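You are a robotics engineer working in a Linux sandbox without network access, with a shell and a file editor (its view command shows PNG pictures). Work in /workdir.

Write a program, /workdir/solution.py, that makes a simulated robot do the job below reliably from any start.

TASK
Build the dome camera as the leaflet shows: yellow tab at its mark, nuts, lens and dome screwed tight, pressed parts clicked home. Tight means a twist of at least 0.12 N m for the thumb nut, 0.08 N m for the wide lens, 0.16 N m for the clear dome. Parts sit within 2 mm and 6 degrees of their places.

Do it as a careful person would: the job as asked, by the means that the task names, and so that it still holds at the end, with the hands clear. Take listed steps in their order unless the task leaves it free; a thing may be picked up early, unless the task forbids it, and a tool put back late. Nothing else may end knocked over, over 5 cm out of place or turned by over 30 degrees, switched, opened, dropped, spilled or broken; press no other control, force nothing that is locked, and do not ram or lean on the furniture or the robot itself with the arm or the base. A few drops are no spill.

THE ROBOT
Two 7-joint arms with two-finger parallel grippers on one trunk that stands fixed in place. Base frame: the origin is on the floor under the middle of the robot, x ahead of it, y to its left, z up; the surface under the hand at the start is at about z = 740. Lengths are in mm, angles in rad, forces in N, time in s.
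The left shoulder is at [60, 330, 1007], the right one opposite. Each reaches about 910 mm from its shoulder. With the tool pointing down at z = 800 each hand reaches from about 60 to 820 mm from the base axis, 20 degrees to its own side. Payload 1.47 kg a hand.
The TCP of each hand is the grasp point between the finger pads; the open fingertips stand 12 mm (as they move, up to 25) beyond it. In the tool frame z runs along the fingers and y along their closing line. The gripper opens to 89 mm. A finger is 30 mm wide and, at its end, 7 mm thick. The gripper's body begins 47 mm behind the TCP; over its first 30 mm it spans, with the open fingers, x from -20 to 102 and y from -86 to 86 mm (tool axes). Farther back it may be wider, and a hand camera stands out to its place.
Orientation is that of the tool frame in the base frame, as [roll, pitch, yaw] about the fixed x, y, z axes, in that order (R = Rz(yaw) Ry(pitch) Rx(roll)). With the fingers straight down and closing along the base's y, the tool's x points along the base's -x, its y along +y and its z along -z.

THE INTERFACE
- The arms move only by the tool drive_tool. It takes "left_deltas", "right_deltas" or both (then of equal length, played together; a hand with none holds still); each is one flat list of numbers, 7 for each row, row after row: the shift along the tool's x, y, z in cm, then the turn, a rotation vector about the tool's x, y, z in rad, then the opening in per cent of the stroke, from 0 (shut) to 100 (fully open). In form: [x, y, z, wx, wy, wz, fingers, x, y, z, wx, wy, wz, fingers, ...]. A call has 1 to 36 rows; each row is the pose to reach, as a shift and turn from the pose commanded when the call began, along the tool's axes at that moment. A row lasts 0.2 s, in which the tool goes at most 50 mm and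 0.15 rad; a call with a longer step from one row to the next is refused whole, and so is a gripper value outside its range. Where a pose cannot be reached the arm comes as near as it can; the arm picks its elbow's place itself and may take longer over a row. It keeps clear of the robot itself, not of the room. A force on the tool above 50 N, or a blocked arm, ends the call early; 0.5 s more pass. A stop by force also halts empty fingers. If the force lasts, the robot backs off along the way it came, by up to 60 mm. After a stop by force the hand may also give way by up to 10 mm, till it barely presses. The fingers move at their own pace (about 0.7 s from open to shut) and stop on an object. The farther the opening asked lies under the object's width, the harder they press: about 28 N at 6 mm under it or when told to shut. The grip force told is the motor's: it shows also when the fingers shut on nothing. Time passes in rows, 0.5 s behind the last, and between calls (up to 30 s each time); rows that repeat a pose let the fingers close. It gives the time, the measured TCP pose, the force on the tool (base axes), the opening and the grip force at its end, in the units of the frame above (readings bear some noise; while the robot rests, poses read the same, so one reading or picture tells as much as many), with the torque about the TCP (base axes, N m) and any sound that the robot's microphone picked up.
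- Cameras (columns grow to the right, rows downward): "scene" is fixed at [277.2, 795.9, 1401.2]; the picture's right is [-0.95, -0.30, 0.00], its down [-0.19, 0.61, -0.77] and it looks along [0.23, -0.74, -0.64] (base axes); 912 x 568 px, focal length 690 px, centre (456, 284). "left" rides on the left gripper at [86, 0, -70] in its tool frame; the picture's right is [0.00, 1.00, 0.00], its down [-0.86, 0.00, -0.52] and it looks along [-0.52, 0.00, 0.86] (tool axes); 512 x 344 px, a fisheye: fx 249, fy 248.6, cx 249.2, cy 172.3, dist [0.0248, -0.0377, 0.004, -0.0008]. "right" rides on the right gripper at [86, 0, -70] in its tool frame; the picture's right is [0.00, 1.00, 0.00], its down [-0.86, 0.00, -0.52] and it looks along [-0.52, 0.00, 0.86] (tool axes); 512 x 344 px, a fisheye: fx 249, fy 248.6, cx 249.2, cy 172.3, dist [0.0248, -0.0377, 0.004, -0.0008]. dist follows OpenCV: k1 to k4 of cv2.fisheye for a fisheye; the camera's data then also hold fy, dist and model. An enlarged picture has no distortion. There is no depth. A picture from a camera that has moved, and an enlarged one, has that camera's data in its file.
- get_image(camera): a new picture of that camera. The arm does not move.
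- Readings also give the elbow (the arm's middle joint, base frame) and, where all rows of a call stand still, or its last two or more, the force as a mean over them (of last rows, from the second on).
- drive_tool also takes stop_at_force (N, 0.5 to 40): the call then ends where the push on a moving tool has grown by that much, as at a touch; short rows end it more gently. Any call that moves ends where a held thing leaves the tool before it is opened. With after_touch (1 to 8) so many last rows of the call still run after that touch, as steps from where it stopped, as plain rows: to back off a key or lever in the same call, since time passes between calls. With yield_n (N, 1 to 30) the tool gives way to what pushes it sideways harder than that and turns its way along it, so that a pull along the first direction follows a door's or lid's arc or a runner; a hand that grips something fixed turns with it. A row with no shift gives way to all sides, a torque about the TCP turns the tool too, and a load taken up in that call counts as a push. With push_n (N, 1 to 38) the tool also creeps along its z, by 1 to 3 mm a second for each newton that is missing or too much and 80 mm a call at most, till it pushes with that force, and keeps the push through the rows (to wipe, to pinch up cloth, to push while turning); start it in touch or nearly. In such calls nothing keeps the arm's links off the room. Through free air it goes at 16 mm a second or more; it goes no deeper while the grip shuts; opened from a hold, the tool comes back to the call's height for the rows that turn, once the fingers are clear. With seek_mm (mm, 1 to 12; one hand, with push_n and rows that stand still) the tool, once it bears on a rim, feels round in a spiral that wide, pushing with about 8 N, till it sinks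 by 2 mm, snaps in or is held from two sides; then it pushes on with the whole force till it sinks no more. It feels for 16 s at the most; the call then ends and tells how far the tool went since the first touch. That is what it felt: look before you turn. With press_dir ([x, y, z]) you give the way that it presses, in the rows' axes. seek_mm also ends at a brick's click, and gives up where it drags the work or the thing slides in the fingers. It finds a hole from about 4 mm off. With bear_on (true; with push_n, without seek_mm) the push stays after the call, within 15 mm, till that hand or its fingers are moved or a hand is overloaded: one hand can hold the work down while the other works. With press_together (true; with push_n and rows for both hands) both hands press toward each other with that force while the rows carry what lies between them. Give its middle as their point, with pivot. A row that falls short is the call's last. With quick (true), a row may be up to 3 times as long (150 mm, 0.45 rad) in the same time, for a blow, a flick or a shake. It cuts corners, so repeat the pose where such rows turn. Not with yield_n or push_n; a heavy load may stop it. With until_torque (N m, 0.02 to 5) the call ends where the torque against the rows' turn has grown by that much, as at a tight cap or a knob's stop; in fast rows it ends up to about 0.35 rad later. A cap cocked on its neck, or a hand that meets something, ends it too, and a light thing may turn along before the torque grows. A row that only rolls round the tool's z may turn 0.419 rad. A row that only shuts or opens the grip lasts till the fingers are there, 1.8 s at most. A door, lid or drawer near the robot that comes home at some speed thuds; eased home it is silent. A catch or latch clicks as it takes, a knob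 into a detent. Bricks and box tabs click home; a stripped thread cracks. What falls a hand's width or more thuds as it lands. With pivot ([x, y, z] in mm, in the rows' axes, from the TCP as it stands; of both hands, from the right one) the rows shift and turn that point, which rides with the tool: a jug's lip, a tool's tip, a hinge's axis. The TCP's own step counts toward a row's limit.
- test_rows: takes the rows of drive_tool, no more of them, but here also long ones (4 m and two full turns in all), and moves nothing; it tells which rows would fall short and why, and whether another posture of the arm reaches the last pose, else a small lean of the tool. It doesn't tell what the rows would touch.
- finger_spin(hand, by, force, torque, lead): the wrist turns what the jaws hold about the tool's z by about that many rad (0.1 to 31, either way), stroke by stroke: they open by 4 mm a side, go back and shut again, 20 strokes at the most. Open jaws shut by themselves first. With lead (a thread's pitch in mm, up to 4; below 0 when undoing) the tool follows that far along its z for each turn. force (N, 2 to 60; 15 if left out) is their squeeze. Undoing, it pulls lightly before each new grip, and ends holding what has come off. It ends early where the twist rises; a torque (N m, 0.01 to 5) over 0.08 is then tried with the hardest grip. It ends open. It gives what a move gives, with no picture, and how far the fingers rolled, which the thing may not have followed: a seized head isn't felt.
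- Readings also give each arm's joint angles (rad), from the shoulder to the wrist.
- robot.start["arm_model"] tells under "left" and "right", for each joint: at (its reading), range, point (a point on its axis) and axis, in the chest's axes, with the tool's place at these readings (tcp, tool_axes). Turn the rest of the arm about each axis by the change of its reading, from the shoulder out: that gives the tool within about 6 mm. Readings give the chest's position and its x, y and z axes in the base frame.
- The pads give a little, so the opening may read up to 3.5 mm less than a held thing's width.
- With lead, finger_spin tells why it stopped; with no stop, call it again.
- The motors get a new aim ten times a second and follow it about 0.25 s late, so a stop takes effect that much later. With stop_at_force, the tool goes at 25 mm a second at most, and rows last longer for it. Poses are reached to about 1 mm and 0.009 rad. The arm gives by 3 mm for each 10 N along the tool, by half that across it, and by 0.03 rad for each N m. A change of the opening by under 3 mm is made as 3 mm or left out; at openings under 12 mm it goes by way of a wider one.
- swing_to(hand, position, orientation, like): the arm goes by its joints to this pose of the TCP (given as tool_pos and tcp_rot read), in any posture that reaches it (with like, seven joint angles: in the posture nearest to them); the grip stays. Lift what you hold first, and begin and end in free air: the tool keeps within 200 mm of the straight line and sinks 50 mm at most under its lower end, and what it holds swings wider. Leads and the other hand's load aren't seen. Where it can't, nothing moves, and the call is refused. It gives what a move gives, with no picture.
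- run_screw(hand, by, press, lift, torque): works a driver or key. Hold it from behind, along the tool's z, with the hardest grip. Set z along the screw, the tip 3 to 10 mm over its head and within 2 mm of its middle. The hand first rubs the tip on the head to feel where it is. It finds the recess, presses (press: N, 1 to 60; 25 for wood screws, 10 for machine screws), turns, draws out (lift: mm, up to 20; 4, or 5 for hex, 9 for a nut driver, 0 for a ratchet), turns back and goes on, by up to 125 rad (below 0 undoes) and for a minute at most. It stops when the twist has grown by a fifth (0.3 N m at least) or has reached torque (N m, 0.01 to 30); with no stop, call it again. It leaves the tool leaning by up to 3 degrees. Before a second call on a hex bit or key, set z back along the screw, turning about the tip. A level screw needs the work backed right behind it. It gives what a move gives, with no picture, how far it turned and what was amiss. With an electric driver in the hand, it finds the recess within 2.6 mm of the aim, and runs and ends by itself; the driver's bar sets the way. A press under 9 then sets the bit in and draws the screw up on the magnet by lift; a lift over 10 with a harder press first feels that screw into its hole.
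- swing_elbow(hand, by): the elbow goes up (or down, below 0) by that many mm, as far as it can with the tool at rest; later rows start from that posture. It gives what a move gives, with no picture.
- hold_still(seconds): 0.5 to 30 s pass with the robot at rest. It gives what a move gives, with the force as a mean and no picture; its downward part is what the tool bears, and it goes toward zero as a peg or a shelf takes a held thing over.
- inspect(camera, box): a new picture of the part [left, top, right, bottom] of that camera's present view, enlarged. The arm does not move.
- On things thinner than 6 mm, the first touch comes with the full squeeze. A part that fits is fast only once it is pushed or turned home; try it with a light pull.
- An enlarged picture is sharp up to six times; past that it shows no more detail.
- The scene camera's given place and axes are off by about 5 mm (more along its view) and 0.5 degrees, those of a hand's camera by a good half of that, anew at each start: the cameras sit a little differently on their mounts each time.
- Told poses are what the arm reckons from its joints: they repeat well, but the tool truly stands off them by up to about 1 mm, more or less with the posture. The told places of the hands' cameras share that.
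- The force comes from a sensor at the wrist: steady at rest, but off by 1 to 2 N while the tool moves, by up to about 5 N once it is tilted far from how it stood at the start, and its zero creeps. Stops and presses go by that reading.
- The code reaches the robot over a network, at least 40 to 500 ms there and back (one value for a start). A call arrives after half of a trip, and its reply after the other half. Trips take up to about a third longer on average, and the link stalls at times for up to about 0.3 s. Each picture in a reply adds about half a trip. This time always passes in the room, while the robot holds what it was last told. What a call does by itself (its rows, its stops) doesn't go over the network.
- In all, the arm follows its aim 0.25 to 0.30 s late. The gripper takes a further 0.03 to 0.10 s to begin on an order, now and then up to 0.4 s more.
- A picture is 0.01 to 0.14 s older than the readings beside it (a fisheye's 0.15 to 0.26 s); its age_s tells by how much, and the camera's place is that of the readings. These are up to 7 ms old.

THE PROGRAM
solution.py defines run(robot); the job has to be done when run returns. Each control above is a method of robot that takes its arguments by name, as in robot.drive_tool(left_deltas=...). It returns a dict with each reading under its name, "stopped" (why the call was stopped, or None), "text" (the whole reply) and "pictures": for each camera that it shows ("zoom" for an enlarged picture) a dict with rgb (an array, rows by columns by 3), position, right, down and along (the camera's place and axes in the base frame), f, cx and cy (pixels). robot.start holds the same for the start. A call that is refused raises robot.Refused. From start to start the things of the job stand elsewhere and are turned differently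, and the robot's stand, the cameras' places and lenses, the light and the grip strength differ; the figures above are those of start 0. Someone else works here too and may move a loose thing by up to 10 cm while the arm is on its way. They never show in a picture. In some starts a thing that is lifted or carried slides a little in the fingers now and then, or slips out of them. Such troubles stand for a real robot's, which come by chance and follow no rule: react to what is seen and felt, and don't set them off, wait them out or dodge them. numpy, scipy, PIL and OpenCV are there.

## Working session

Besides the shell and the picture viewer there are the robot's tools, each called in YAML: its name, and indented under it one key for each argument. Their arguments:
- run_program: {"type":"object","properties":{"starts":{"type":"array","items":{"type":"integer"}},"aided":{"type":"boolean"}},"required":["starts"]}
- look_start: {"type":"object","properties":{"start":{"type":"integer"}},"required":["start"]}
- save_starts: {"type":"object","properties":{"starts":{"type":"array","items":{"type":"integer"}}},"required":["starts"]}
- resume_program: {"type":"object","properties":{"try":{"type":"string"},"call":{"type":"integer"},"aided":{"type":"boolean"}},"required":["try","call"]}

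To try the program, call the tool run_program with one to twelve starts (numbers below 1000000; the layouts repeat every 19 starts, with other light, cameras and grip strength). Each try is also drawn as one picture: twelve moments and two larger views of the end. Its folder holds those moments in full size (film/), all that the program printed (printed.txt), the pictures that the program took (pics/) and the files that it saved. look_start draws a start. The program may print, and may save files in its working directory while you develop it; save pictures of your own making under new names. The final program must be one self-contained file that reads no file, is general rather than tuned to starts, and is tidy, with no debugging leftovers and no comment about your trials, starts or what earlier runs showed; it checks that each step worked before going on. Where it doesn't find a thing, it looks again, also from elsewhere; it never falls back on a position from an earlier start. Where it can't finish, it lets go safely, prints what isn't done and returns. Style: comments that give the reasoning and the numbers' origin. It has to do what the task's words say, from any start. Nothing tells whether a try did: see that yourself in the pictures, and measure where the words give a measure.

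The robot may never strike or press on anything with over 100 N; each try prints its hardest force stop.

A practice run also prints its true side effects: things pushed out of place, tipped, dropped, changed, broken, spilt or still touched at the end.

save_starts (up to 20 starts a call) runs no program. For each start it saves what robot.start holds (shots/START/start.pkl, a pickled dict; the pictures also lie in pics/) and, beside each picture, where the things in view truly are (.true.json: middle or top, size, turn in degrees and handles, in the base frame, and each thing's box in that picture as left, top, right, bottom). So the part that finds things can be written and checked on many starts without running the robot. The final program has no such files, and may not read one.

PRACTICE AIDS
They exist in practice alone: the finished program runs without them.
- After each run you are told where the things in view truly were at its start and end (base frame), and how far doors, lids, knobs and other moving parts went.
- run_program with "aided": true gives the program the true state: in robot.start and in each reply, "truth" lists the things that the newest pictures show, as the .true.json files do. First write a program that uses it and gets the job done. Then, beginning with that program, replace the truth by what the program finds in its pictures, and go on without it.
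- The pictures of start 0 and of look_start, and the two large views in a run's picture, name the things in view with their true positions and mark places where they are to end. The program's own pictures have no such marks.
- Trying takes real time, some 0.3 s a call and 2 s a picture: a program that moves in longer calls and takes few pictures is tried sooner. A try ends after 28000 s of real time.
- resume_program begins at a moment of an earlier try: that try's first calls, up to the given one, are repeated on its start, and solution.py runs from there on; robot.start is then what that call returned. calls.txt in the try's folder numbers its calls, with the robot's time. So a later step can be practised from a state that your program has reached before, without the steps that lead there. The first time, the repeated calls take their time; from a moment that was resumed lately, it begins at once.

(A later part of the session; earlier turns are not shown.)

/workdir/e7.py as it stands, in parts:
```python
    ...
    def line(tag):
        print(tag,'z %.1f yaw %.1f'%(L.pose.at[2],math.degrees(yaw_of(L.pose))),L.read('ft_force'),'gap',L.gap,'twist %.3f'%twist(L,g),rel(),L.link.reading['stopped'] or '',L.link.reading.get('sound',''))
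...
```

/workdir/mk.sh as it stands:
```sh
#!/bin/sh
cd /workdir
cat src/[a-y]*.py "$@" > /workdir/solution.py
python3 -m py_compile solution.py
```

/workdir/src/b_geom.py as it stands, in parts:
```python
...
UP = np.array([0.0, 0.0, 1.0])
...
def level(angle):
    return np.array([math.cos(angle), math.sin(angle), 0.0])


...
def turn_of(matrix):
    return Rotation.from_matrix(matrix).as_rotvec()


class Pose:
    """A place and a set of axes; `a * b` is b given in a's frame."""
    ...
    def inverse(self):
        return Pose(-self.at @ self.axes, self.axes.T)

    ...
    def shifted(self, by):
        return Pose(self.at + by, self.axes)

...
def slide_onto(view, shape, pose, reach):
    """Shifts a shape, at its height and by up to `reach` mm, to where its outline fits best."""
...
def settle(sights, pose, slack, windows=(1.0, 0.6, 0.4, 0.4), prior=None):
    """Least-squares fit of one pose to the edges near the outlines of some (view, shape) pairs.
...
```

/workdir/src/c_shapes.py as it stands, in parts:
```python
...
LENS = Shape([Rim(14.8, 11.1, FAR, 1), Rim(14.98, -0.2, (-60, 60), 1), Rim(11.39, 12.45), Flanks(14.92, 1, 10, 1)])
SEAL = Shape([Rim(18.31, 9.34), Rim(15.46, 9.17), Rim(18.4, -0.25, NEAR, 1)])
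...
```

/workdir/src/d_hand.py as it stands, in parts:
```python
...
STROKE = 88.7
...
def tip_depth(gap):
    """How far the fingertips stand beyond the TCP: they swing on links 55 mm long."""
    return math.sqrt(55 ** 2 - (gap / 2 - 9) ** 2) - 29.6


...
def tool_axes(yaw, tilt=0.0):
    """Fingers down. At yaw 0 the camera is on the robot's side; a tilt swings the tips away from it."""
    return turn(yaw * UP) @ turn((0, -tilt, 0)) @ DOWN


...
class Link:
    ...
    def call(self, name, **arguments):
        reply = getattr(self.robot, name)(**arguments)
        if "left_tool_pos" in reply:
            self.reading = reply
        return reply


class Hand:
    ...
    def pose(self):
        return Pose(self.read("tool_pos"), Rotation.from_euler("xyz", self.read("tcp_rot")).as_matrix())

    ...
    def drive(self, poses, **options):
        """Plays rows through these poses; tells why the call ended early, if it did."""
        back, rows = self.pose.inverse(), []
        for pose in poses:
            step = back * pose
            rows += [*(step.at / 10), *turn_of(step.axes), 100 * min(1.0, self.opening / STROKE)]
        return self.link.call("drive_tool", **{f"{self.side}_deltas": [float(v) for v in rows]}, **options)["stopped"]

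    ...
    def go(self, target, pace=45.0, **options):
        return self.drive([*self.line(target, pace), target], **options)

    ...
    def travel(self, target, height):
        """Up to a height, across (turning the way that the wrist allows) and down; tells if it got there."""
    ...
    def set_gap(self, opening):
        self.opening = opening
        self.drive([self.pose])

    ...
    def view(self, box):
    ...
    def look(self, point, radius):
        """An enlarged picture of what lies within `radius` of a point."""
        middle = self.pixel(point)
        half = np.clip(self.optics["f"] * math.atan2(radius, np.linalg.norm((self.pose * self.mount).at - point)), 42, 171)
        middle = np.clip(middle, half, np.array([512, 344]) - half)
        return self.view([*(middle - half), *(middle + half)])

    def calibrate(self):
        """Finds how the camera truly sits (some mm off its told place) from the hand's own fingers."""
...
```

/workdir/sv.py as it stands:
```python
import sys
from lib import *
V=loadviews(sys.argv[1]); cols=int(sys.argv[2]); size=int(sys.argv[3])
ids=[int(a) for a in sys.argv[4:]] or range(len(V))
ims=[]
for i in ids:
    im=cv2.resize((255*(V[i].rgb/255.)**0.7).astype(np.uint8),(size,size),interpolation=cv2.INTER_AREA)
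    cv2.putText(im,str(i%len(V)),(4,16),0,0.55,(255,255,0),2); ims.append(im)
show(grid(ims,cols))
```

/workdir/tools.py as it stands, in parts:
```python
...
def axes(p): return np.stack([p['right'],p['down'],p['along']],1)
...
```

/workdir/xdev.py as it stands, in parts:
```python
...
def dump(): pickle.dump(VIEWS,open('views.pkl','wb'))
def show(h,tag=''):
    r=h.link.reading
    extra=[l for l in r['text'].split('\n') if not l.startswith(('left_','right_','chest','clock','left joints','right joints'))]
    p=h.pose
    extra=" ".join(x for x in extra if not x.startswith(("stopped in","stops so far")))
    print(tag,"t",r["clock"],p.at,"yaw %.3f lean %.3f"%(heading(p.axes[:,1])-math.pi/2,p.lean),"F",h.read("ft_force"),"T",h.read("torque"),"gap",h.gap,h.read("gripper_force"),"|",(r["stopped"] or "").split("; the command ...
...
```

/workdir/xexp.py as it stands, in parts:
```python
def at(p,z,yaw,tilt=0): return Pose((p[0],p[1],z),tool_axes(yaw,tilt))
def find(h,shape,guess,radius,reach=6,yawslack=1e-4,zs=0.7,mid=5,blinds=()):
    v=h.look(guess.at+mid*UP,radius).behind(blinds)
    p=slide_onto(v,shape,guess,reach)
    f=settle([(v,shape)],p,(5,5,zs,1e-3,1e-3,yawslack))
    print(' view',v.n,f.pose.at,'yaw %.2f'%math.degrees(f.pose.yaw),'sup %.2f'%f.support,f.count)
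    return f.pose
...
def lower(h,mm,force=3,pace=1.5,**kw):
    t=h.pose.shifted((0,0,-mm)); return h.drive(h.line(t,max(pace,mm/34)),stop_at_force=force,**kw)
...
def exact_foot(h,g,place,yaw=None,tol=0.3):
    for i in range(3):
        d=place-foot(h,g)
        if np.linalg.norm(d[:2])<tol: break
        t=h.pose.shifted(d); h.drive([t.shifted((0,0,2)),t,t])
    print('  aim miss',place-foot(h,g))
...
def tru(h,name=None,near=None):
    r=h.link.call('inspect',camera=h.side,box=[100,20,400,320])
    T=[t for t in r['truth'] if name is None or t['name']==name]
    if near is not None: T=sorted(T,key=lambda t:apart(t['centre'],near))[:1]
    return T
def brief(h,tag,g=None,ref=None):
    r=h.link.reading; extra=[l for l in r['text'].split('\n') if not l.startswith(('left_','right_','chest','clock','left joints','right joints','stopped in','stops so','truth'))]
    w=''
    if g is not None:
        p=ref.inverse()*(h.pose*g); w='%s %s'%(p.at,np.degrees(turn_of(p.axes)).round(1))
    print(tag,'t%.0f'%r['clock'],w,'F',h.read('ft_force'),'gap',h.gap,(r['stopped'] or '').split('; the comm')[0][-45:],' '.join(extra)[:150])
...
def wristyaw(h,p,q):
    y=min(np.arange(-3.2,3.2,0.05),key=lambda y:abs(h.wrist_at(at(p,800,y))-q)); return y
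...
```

View /workdir/tmp/m.png

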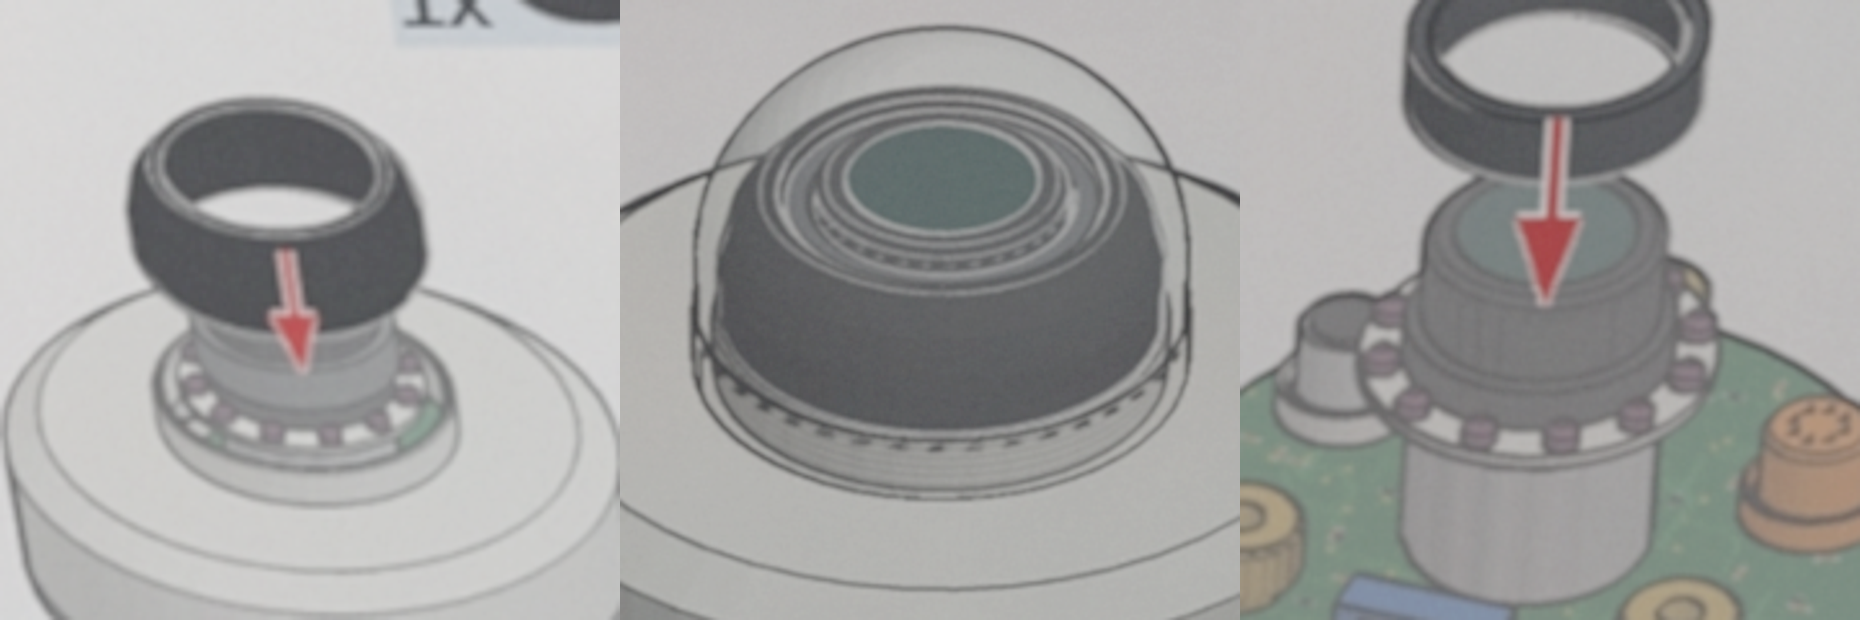

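```bash
cd /workdir
cat > e14.py <<'EOF'
def main(robot,s):
    L,R=s.L,s.R; h=R
    print(R.calibrate())
    a=math.radians(45); yaw=math.pi+0.3
    def corner(at_,axes,gap): return Pose(at_-axes@np.array([-15.5,0,tip_depth(gap)+0.5]),axes)
    p=Pose((414,-163,748)); lens=Pose((408,-251,748))
    for dip in (5.0,):
        A=tool_axes(yaw,-a); side=A[:,1]*np.sign(A[:,1][1])
        R.opening=13
        t=corner(p.at+17*side+(10-dip)*UP,A,3)
        print(R.travel(at(t.at,840,yaw),840))
        R.go(t.shifted((0,0,25))); show(R,'tilted'); p=find(R,SEAL,p,30,zs=0.2)
        t=corner(p.at+17*side+(10-dip)*UP,A,3)
        R.go(t.shifted((0,0,10))); R.drive(R.line(t,2)+[t],stop_at_force=5); show(R,'down'); print(t.at); R.look(p.at+5*UP,30)
        R.set_gap(0); show(R,'grip'); g=R.pose.inverse()*p
        R.look(p.at+5*UP,30)
        R.go(R.pose.shifted((0,0,25)),pace=10); show(R,'up'); print(tru(R,'light seal'))
        v=R.look((R.pose*g).at+5*UP,30)
        q=slide_onto(v,SEAL,v.tool*g,2); f=settle([(v,SEAL)],q,(1,1,0.5,0.05,0.05,1e-4),prior=v.tool*g); g2=v.tool.inverse()*f.pose
        print('in hand',g.at,g2.at,turn_of(g.axes.T@g2.axes),f.support); g=g2
        for k in range(2):
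            R.go(R.pose.shifted((100,0,50))); R.go(R.pose.shifted((-100,0,-50)))
        v=R.look((R.pose*g).at+5*UP,30); show(R,'carried')
        q=slide_onto(v,SEAL,v.tool*g,2); f=settle([(v,SEAL)],q,(1,1,0.5,0.05,0.05,1e-4),prior=v.tool*g); g2=v.tool.inverse()*f.pose
        print('in hand',g.at,g2.at,turn_of(g.axes.T@g2.axes),f.support); g=g2
        want=Pose(lens.at+(20)*UP,p.axes); t=want*g.inverse()
        R.go(t.shifted(40*level(yaw)+(0,0,5))); lens=find(R,LENS,lens,30,zs=0.2)
        want=Pose(lens.at+(16)*UP,p.axes); t=want*g.inverse(); R.go(t.shifted((0,0,5))); R.go(t,pace=5); exact_foot(R,g,want.at); R.look(want.at,30)
        lower(R,10,force=2,pace=1); brief(R,'seal',g,lens); R.look(want.at,30); print(tru(R,'light seal'),tru(R,'wide lens'))
        R.set_gap(10); R.look(want.at,30); R.go(R.pose.shifted((0,0,25)),pace=10); R.look(want.at,30); print(tru(R,'light seal'),tru(R,'wide lens'))
    R.opening=32; R.go(at(lens.at,830,yaw)); R.look(lens.at+5*UP,30)
    R.travel(at((500,-250),900,wristyaw(R,np.array([500,-250,900]),-2.6)),900); show(R,'w %.2f'%R.wrist)
    rows=[0,0,0,0,0,0,0]
    for i in range(1,14): rows+=[0,0,0.02*i,0,0,0.4*i,0]
    rows+=[0,0,0.26,0,0,5.2,0]+[0,0,0.26,0,0,5.2,40]
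    try:
        r=s.link.call('drive_tool',right_deltas=rows); show(R,'w %.2f'%R.wrist)
    except robot.Refused as e: print('refused',e)
    for opt in ({},dict(until_torque=0.1),dict(quick=True)):
        R.travel(at((500,-250),900,wristyaw(R,np.array([500,-250,900]),-2.6)),900); show(R,'w %.2f'%R.wrist)
        rows=[0,0,0,0,0,0,0]
        for i in range(1,14): rows+=[0,0,0.02*i if 'quick' in opt else 0,0,0,0.4*i,0]
        try:
            r=s.link.call('drive_tool',right_deltas=rows,**opt); show(R,'%s w %.2f'%(opt,R.wrist))
        except robot.Refused as e: print('refused',e)
    R.travel(at((500,-250),900,0.5),900); show(R,'w %.2f'%R.wrist)
    r=s.link.call('finger_spin',hand='right',by=12,force=20,lead=0.5); show(R,'spin w %.2f'%R.wrist)
EOF
./mk.sh xdev.py xexp.py e14.py
```

```text
(no output)
```

run_program:
  starts: [0,19]
  aided: true

```text
start 0: the program ran to its end; ended at 98 s after 53 calls; force stops 0; side effects: none; picture: runs/032_start0/film.png
truly, at the start (base frame, mm): camera base middle [524.0, 42.0, 752.0], turned 129.0 degrees; spacer sleeve middle [506.0, 176.0, 745.0], turned 43.0 degrees; spacer sleeve middle [659.0, 41.0, 745.0], turned -25.0 degrees; spacer sleeve middle [386.0, 10.0, 745.0], turned 13.0 degrees; round board middle [598.0, 287.0, 763.0], turned -118.0 degrees; drying capsule middle [526.0, 372.0, 755.0], turned -29.0 degrees; light seal middle [414.0, -163.0, 753.0], turned 93.0 degrees; dome liner middle [622.0, -170.0, 760.0], turned 62.0 degrees; thumb nut middle [561.0, 207.0, 754.0], turned -130.0 degrees; thumb nut middle [485.0, 292.0, 754.0], turned -104.0 degrees; thumb nut middle [512.0, 319.0, 754.0], turned 47.0 degrees; microphone middle [512.0, 436.0, 755.0], turned 136.0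 degrees; radio card middle [477.0, 399.0, 751.0], turned 153.0 degrees; night module middle [720.0, 67.0, 750.0], turned -51.0 degrees; infrared ring middle [511.0, -159.0, 755.0], turned 153.0 degrees; wide lens middle [408.0, -251.0, 754.0], turned -1.0 degrees
truly, at the end (base frame, mm): camera base middle [524.0, 42.0, 752.0], turned 129.0 degrees; spacer sleeve middle [506.0, 176.0, 745.0], turned 43.0 degrees; spacer sleeve middle [659.0, 41.0, 745.0], turned -25.0 degrees; spacer sleeve middle [386.0, 10.0, 745.0], turned 13.0 degrees; round board middle [598.0, 287.0, 763.0], turned -118.0 degrees; drying capsule middle [526.0, 372.0, 755.0], turned -29.0 degrees; light seal middle [409.0, -253.0, 753.0], turned 92.0 degrees; dome liner middle [622.0, -170.0, 760.0], turned 62.0 degrees; thumb nut middle [561.0, 207.0, 754.0], turned -130.0 degrees; thumb nut middle [485.0, 292.0, 754.0], turned -104.0 degrees; thumb nut middle [512.0, 319.0, 754.0], turned 47.0 degrees; microphone middle [512.0, 436.0, 755.0], turned 136.0 degrees; radio card middle [477.0, 399.0, 751.0], turned 153.0 degrees; night module middle [720.0, 67.0, 750.0], turned -51.0 degrees; infrared ring middle [511.0, -159.0, 755.0], turned 153.0 degrees; wide lens middle [410.0, -253.0, 754.0], turned -1.0 degrees
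l', 'centre': [414.0, -162.0, 779.0], 'size': [37.0, 37.0, 10.0], 'yaw': 92.0, 'tilt': 2, 'foot_top_z': [773.0, 785.0]}]
in hand [-18.55  16.46  29.14] [-18.85  16.89  28.6 ] [-0.01 -0.   -0.  ] 0.8888888888888888
carried t 26.7 [ 403.3 -147.8  807.4] yaw -2.846 lean 0.787 F [-0.1  1.4 -1.1] T [-0.16 -0.13 -0.12] gap 2.5 24.3 |  
in hand [-18.85  16.89  28.6 ] [-18.81  16.81  28.54] [-0.01 -0.01 -0.  ] 0.9178082191780822
 view 5 [ 409.6  -250.54  748.01] yaw 0.00 sup 0.74 170
  aim miss [ 0.05 -0.22  0.14]
seal t36 [0.22 0.24 7.14] [-0.1  0.   0.2] F [ 0.   1.5 -1.1] gap 2.5 e on the tool changed by as much as was asked 
[{'name': 'light seal', 'centre': [409.0, -251.0, 760.0], 'size': [37.0, 37.0, 10.0], 'yaw': 92.0, 'tilt': 1, 'foot_top_z': [754.0, 766.0]}] [{'name': 'wide lens', 'centre': [408.0, -251.0, 754.0], 'size': [30.0, 30.0, 13.0], 'yaw': -1.0, 'tilt': 0, 'foot_top_z': [748.0, 761.0]}]
[{'name': 'light seal', 'centre': [409.0, -253.0, 753.0], 'size': [37.0, 37.0, 10.0], 'yaw': 92.0, 'tilt': 0, 'foot_top_z': [748.0, 758.0]}] [{'name': 'wide lens', 'centre': [410.0, -253.0, 754.0], 'size': [30.0, 30.0, 13.0], 'yaw': -1.0, 'tilt': 0, 'foot_top_z': [748.0, 761.0]}]
w -2.73 t 47.1 [ 499.7 -250.8  899.9] yaw -0.250 lean 0.006 F [ 0.   0.  -0.2] T [0.   0.01 0.  ] gap 31.9 0.1 |  
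w 2.45 t 51.9 [ 500.  -250.4  897.3] yaw 0.831 lean 0.004 F [ 0.   0.1 -0.1] T [-0.01  0.    0.01] gap 35.9 0.1 |  
w -2.57 t 61.7 [ 499.9 -249.9  900.1] yaw -0.402 lean 0.003 F [ 0.2 -0.1 -0.1] T [0.01 0.04 0.  ] gap 31.9 0.1 |  
{} w 2.63 t 65.4 [ 500.1 -250.1  899.9] yaw 0.683 lean 0.003 F [ 0.   0.  -0.2] T [-0.01  0.01  0.  ] gap 0.0 22.9 |  
w -2.62 t 75.8 [ 499.8 -250.4  899.4] yaw -0.351 lean 0.001 F [ 0.2  0.  -0.1] T [0.01 0.03 0.  ] gap 31.9 0.1 |  
{'until_torque': 0.1} w 2.59 t 79.5 [ 499.8 -250.   899.3] yaw 0.730 lean 0.003 F [-0.1  0.  -0.3] T [ 0.   -0.01  0.  ] gap 0.0 22.7 |  
w -2.62 t 89.9 [ 499.7 -249.7  899.1] yaw -0.347 lean 0.002 F [ 0.   0.1 -0.2] T [-0.02  0.    0.  ] gap 31.9 0.1 |  
{'quick': True} w 2.58 t 93.7 [ 499.6 -249.6  896.8] yaw 0.733 lean 0.005 F [ 0.4  0.  -0.2] T [0.01 0.05 0.  ] gap 0.0 22.5 |  
w 2.81 t 95.6 [ 500.  -250.9  900.5] yaw 0.505 lean 0.004 F [ 0.   0.  -0.2] T [0. 0. 0.] gap 31.9 0.1 |  
spin w 2.81 t 98.0 [ 500.  -250.9  900.5] yaw 0.505 lean 0.004 F [-0.1 -0.1 -0.3] T [0.01 0.   0.  ] gap 0.0 23.0 | the jaws are shut, and hold nothing fingers rolled: 0.0 strokes: 0 stopped: the jaws are shut, and hold nothing
real 157

start 19: the program ran to its end; ended at 104 s after 55 calls; force stops 0; side effects: none; picture: runs/032_start19/film.png
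truly, at the start (base frame, mm): camera base middle [524.0, 42.0, 752.0], turned 129.0 degrees; spacer sleeve middle [506.0, 176.0, 745.0], turned 43.0 degrees; spacer sleeve middle [659.0, 41.0, 745.0], turned -25.0 degrees; spacer sleeve middle [386.0, 10.0, 745.0], turned 13.0 degrees; round board middle [599.0, 287.0, 763.0], turned -118.0 degrees; drying capsule middle [526.0, 372.0, 755.0], turned -29.0 degrees; light seal middle [414.0, -163.0, 753.0], turned 93.0 degrees; dome liner middle [622.0, -171.0, 760.0], turned 62.0 degrees; thumb nut middle [561.0, 206.0, 754.0], turned -130.0 degrees; thumb nut middle [486.0, 292.0, 754.0], turned -104.0 degrees; thumb nut middle [512.0, 319.0, 754.0], turned 47.0 degrees; microphone middle [512.0, 436.0, 755.0], turned 136.0 degrees; radio card middle [477.0, 399.0, 751.0], turned 153.0 degrees; night module middle [720.0, 67.0, 750.0], turned -51.0 degrees; infrared ring middle [511.0, -159.0, 755.0], turned 153.0 degrees; wide lens middle [408.0, -251.0, 754.0], turned -1.0 degrees
truly, at the end (base frame, mm): camera base middle [524.0, 42.0, 752.0], turned 129.0 degrees; spacer sleeve middle [506.0, 176.0, 745.0], turned 43.0 degrees; spacer sleeve middle [659.0, 41.0, 745.0], turned -25.0 degrees; spacer sleeve middle [386.0, 10.0, 745.0], turned 13.0 degrees; round board middle [599.0, 287.0, 763.0], turned -118.0 degrees; drying capsule middle [526.0, 372.0, 755.0], turned -29.0 degrees; light seal middle [408.0, -251.0, 753.0], turned 91.0 degrees; dome liner middle [622.0, -171.0, 760.0], turned 62.0 degrees; thumb nut middle [561.0, 206.0, 754.0], turned -130.0 degrees; thumb nut middle [486.0, 292.0, 754.0], turned -104.0 degrees; thumb nut middle [512.0, 319.0, 754.0], turned 47.0 degrees; microphone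 middle [512.0, 436.0, 755.0], turned 136.0 degrees; radio card middle [477.0, 399.0, 751.0], turned 153.0 degrees; night module middle [720.0, 67.0, 750.0], turned -51.0 degrees; infrared ring middle [511.0, -159.0, 755.0], turned 153.0 degrees; wide lens middle [408.0, -251.0, 754.0], turned -1.0 degrees
.24  0.02] gap 2.4 23.9 |  
[{'name': 'light seal', 'centre': [413.0, -163.0, 779.0], 'size': [37.0, 37.0, 10.0], 'yaw': 91.0, 'tilt': 2, 'foot_top_z': [773.0, 785.0]}]
in hand [-19.39  17.43  28.95] [-19.47  17.2   28.5 ] [-0.05 -0.11  0.  ] 0.7872340425531915
carried t 27.8 [ 404.3 -147.8  807.3] yaw -2.843 lean 0.780 F [ 1.7 -0.2  1.3] T [-0.01  0.31  0.08] gap 2.4 24.8 |  
in hand [-19.47  17.2   28.5 ] [-19.22  17.68  28.57] [-0.07 -0.03  0.01] 0.8490566037735849
 view 5 [ 408.63 -250.09  748.03] yaw -0.00 sup 0.76 146
  aim miss [-0.57 -0.2  -0.04]
seal t41 [0.17 0.2  6.14] [-0.2 -0.1 -0.2] F [ 1.4 -0.2  1. ] gap 2.4  
[{'name': 'light seal', 'centre': [408.0, -250.0, 760.0], 'size': [37.0, 37.0, 10.0], 'yaw': 91.0, 'tilt': 8, 'foot_top_z': [751.0, 769.0]}] [{'name': 'wide lens', 'centre': [407.0, -250.0, 754.0], 'size': [30.0, 30.0, 13.0], 'yaw': -1.0, 'tilt': 0, 'foot_top_z': [748.0, 761.0]}]
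[{'name': 'light seal', 'centre': [408.0, -251.0, 753.0], 'size': [37.0, 37.0, 10.0], 'yaw': 91.0, 'tilt': 0, 'foot_top_z': [748.0, 758.0]}] [{'name': 'wide lens', 'centre': [408.0, -251.0, 754.0], 'size': [30.0, 30.0, 13.0], 'yaw': -1.0, 'tilt': 0, 'foot_top_z': [748.0, 761.0]}]
w -2.72 t 52.3 [ 498.9 -250.7  900.5] yaw -0.250 lean 0.003 F [ 0.4 -0.1  0. ] T [0.01 0.05 0.  ] gap 32.0 0.0 |  
w 2.45 t 57.0 [ 498.9 -250.6  897.4] yaw 0.831 lean 0.003 F [ 0.3  0.1 -0.1] T [-0.01  0.05  0.  ] gap 36.0 0.2 |  
w -2.58 t 66.9 [ 499.9 -250.2  899.7] yaw -0.402 lean 0.002 F [0.1 0.2 0. ] T [-0.04  0.01  0.  ] gap 32.0 0.0 |  
{} w 2.63 t 70.8 [ 500.1 -249.9  899.7] yaw 0.678 lean 0.000 F [ 0.6  0.  -0.1] T [0.01 0.08 0.  ] gap 0.0 22.2 |  
w -2.62 t 81.4 [ 499.9 -250.1  900. ] yaw -0.356 lean 0.004 F [0.  0.1 0.1] T [-0.02  0.    0.01] gap 32.0 0.0 |  
{'until_torque': 0.1} w 2.59 t 85.2 [ 499.9 -249.9  900. ] yaw 0.723 lean 0.004 F [ 0.7 -0.1  0. ] T [ 0.01  0.1  -0.01] gap 0.0 22.8 |  
w -2.62 t 95.6 [ 499.7 -250.2  900.2] yaw -0.351 lean 0.007 F [ 0.7 -0.1  0.1] T [0.  0.1 0. ] gap 32.0 0.1 |  
{'quick': True} w 2.59 t 99.5 [ 500.1 -249.8  897.4] yaw 0.732 lean 0.004 F [0.6 0.1 0.1] T [-0.02  0.08  0.  ] gap 0.0 22.3 |  
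w 2.81 t 101.3 [ 500.  -250.1  900.2] yaw 0.501 lean 0.005 F [ 0.4  0.1 -0.1] T [-0.02  0.05  0.  ] gap 32.0 0.0 |  
spin w 2.81 t 103.8 [ 500.  -250.   900.2] yaw 0.501 lean 0.005 F [ 0.1  0.  -0.1] T [0. 0. 0.] gap 0.0 22.7 | the jaws are shut, and hold nothing fingers rolled: 0.0 strokes: 0 stopped: the jaws are shut, and hold nothing
real 169
```

```bash
cd /workdir; head -14 runs/032_start19/printed.txt | cut -c1-220;  python3 sv.py 032_start19 6 320
```

```text
0.9095744680851063
True
tilted t 15.3 [ 402.8 -149.2  807.3] yaw -2.839 lean 0.791 F [1.7 0.2 1.2] T [-0.05  0.31  0.05] gap 12.9 0.1 |  
 view 0 [ 415.65 -162.16  748.04] yaw 0.00 sup 0.76 102
down t 18.5 [ 404.  -147.3  782. ] yaw -2.840 lean 0.782 F [1.4 0.3 1.4] T [-0.08  0.31  0.02] gap 12.9 0.1 |  
[ 403.94 -147.98  781.96]
grip t 19.8 [ 404.1 -147.4  782.2] yaw -2.840 lean 0.782 F [1.3 0.  1.3] T [-0.04  0.28  0.04] gap 2.4 24.8 |  
up t 21.5 [ 404.4 -148.2  807.7] yaw -2.840 lean 0.782 F [1.3 0.2 1. ] T [-0.05  0.24  0.02] gap 2.4 23.9 |  
[{'name': 'light seal', 'centre': [413.0, -163.0, 779.0], 'size': [37.0, 37.0, 10.0], 'yaw': 91.0, 'tilt': 2, 'foot_top_z': [773.0, 785.0]}]
in hand [-19.39  17.43  28.95] [-19.47  17.2   28.5 ] [-0.05 -0.11  0.  ] 0.7872340425531915
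carried t 27.8 [ 404.3 -147.8  807.3] yaw -2.843 lean 0.780 F [ 1.7 -0.2  1.3] T [-0.01  0.31  0.08] gap 2.4 24.8 |  
in hand [-19.47  17.2   28.5 ] [-19.22  17.68  28.57] [-0.07 -0.03  0.01] 0.8490566037735849
 view 5 [ 408.63 -250.09  748.03] yaw -0.00 sup 0.76 146
  aim miss [-0.57 -0.2  -0.04]
```

View /workdir/tmp/m.png

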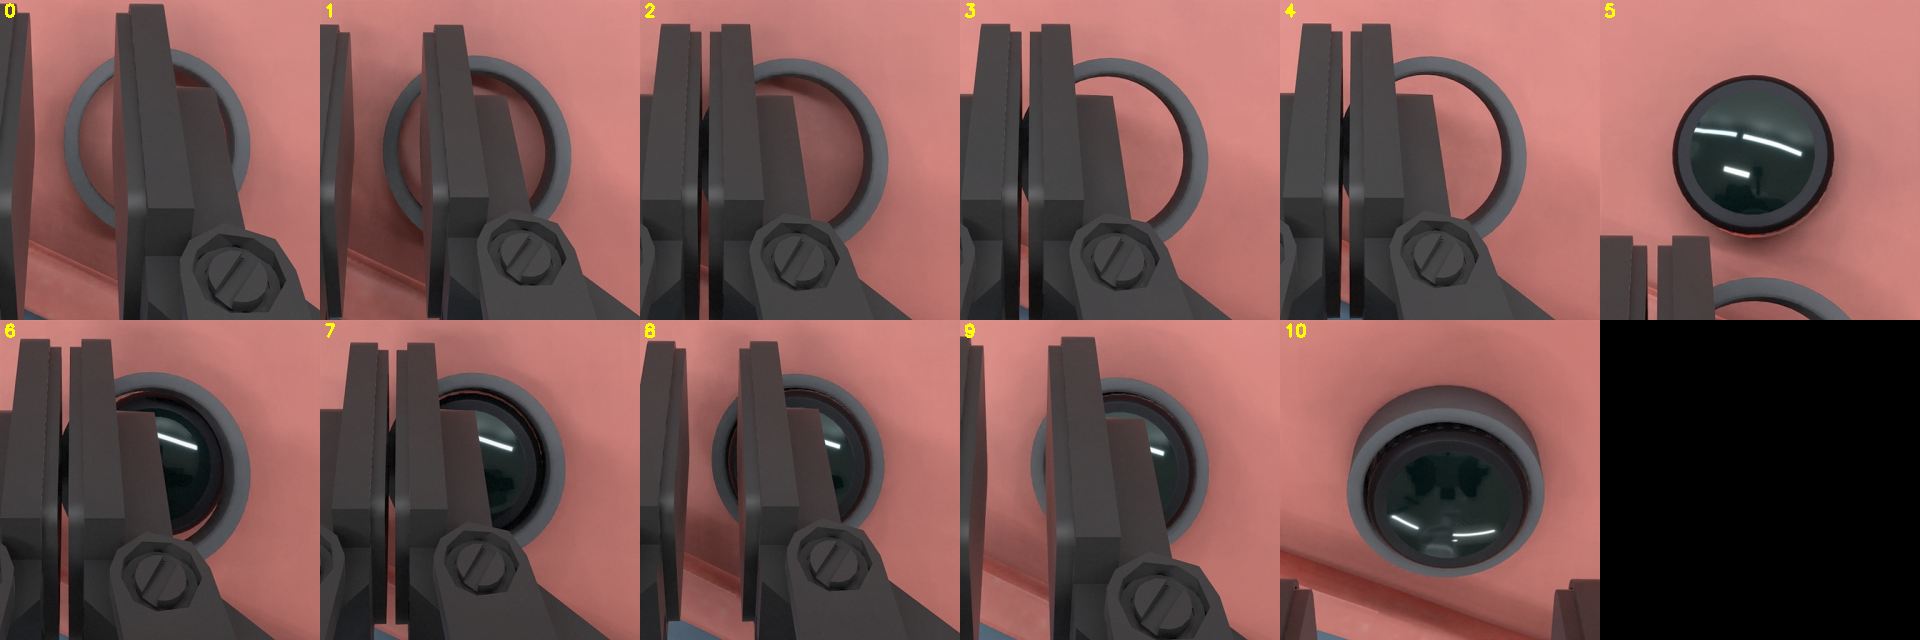

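```bash
cd /workdir
ls shots | tr '\n' ' '; ls shots/0 shots/0/pics; python3 - <<'EOF'
import json,glob,pickle,math,numpy as np
for s in sorted(int(d.split('/')[-1]) for d in glob.glob('shots/*')):
    T={}
    for f in glob.glob('shots/%d/pics/*.true.json'%s):
        d=json.load(open(f)); d=d if isinstance(d,list) else d.get('things',d)
        for t in d: T[(t['name'],tuple(t.get('centre',t.get('top'))))]=t
    b=[t for t in T.values() if t['name']=='camera base']; l=[t for t in T.values() if t['name']=='leaflet']
    st=pickle.load(open('shots/%d/start.pkl'%s,'rb'))
    print(s,[ (t['centre'],t['foot_top_z']) for t in b],[(t['centre'],t['size'],t['yaw'],t.get('tilt'),t['foot_top_z']) for t in l],st['left_tool_pos'],st['right_tool_pos'])
print(set(k[0] for k in T))
EOF
cat e3.py | head -60
```

```text
0 1 10 11 12 13 14 15 16 17 18 2 3 4 5 6 7 8 9 shots/0:
pics
start.pkl

shots/0/pics:
000_left.json
000_left.png
000_left.true.json
000_right.json
000_right.png
000_right.true.json
000_scene.json
000_scene.png
000_scene.true.json
0 [([524.0, 42.0, 752.0], [740.0, 765.0])] [] [373.5, 273.3, 1084.4] [446.6, -122.8, 1048.7]
1 [([586.0, -43.0, 752.0], [740.0, 765.0])] [] [572.1, 325.7, 1010.3] [436.8, -151.9, 1018.1]
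2 [([517.0, 21.0, 752.0], [740.0, 765.0])] [] [425.7, 181.2, 1039.2] [436.5, -154.0, 1004.2]
3 [([577.0, -60.0, 752.0], [740.0, 765.0])] [] [594.2, 220.0, 978.1] [440.9, -141.1, 1008.4]
4 [([632.0, -99.0, 752.0], [740.0, 765.0])] [] [450.4, 105.8, 1023.2] [428.7, -239.9, 1076.0]
5 [([433.0, -72.0, 752.0], [740.0, 765.0])] [] [378.8, 98.2, 1068.6] [416.4, -202.0, 1018.5]
6 [([534.0, -89.0, 752.0], [740.0, 765.0])] [] [433.7, 162.0, 1055.8] [564.9, -353.1, 1016.3]
7 [([518.0, 4.0, 752.0], [740.0, 765.0])] [] [408.5, 218.0, 1076.0] [383.0, -81.9, 1062.5]
8 [([626.0, 67.0, 752.0], [740.0, 765.0])] [] [401.5, 351.5, 1048.6] [454.2, -88.3, 1052.6]
9 [([506.0, -92.0, 752.0], [740.0, 765.0])] [] [440.7, 144.0, 1036.5] [411.7, -211.5, 1065.8]
10 [([551.0, 21.0, 752.0], [740.0, 765.0])] [] [371.7, 275.8, 1083.7] [438.8, -147.0, 1042.8]
11 [([511.0, 86.0, 752.0], [740.0, 765.0])] [] [432.9, 414.1, 996.6] [388.9, -40.9, 1080.3]
12 [([603.0, 25.0, 752.0], [740.0, 765.0])] [] [480.9, 231.6, 974.7] [433.2, -163.0, 1062.0]
13 [([553.0, -65.0, 752.0], [740.0, 765.0])] [] [443.8, 130.6, 1000.2] [429.3, -174.0, 1039.1]
14 [([661.0, -18.0, 752.0], [740.0, 765.0])] [] [438.3, 146.2, 1031.4] [373.9, -116.6, 1078.9]
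15 [([593.0, -78.0, 752.0], [740.0, 765.0])] [] [445.1, 126.7, 1030.4] [404.9, -222.9, 1035.2]
16 [([590.0, -86.0, 752.0], [740.0, 765.0])] [] [497.0, 163.0, 979.3] [419.6, -193.9, 1039.3]
17 [([520.0, -7.0, 752.0], [740.0, 765.0])] [] [424.4, 184.2, 1026.1] [438.1, -150.9, 1014.3]
18 [([573.0, -20.0, 752.0], [740.0, 765.0])] [] [489.3, 214.0, 996.4] [563.3, -252.7, 992.4]
{'radio card', 'thumb nut', 'microphone', 'infrared ring', 'drying capsule', 'wide lens', 'camera base', 'spacer sleeve', 'round board', 'light seal', 'dome liner', 'night module'}
def main(robot,s):
    L,R=s.L,s.R
    rng=np.random.default_rng(0)
    for name,via in [('up5',lambda t:[t.shifted((0,0,5)),t,t]),('up5slow',lambda t:[t.shifted((0,0,z)) for z in (5,4,3,2,1,0,0)]),('diag',lambda t:[t.shifted((2,2,5)),t.shifted((1,1,2.5)),t,t]),('ring',lambda t:[t.shifted((a*math.cos(k*2.1),a*math.sin(k*2.1),a)) for k,a in enumerate((2,1.5,1,.6,.3,0,0))])]:
        E=[]
        L.go(at((440,120),800,0))
        for k in range(6):
            t=at((440+rng.uniform(-1,1),120+rng.uniform(-1,1)),800,0)
            L.drive(via(t)); E.append(np.r_[L.pose.at-t.at,turn_of(L.pose.axes@t.axes.T)*1000])
        print(name); print(np.array(E))
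    b=s.T['camera base'][0]
    L.set_gap(30)
    L.go(at(b.at+(-75,0,0),790,0.0)); b=find(L,BASE,b,70,yawslack=0.05)
    for yaw,off in [(0,(0,75,0)),(math.pi,(-75,0,0)),(1.57,(0,75,0))]:
        L.go(L.pose.shifted((0,0,50))); p=L.pose.at
        for a in L.line(Pose(b.at+off+(0,0,90),tool_axes(1.57)))[-1:]: L.go(a)
        L.go(at(b.at+off,830,yaw)); L.go(at(b.at+off,770,yaw))
        L.go(at(b.at+off,760,yaw),pace=0.6,stop_at_force=2); L.go(L.pose.shifted((0,0,-1))); show(L)
        print('tip z',L.pose.at[2]-tip_depth(L.gap))
        find(L,BASE,b,70,yawslack=0.05,zs=3)
        L.look(L.pose.outer((0,0,25)),30)
    L.go(L.pose.shifted((0,0,50)))
```

```bash
cd /workdir; cat > e15.py <<'EOF'
def main(robot,s):
    L,R=s.L,s.R
    T={}
    def keep(r):
        for t in r.get('truth',[]): T[(t['name'],tuple(t.get('centre',t.get('top',()))))]=t
    keep(robot.start)
    _call=s.link.call
    def call(name,**k):
        r=_call(name,**k); keep(r); return r
    s.link.call=call
    for h in (L,R): h.travel(at((400,330*h.outward),1000,0),1000)
    for h,ys in ((L,(130,420)),(R,(-100,-380))):
        h.travel(at((336,ys[0]),960,0),960)
        print(h.calibrate()); h.opening=STROKE
        for x,y in [(336,ys[0]),(486,ys[0]),(636,ys[0]),(636,ys[1]),(486,ys[1]),(336,ys[1])]:
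            h.travel(at((x,y),960,0),960); h.view([121,0,377,220])
    pickle.dump(list(T.values()),open('truth.pkl','wb'))
EOF
./mk.sh xdev.py xexp.py e15.py
```

```text
(no output)
```

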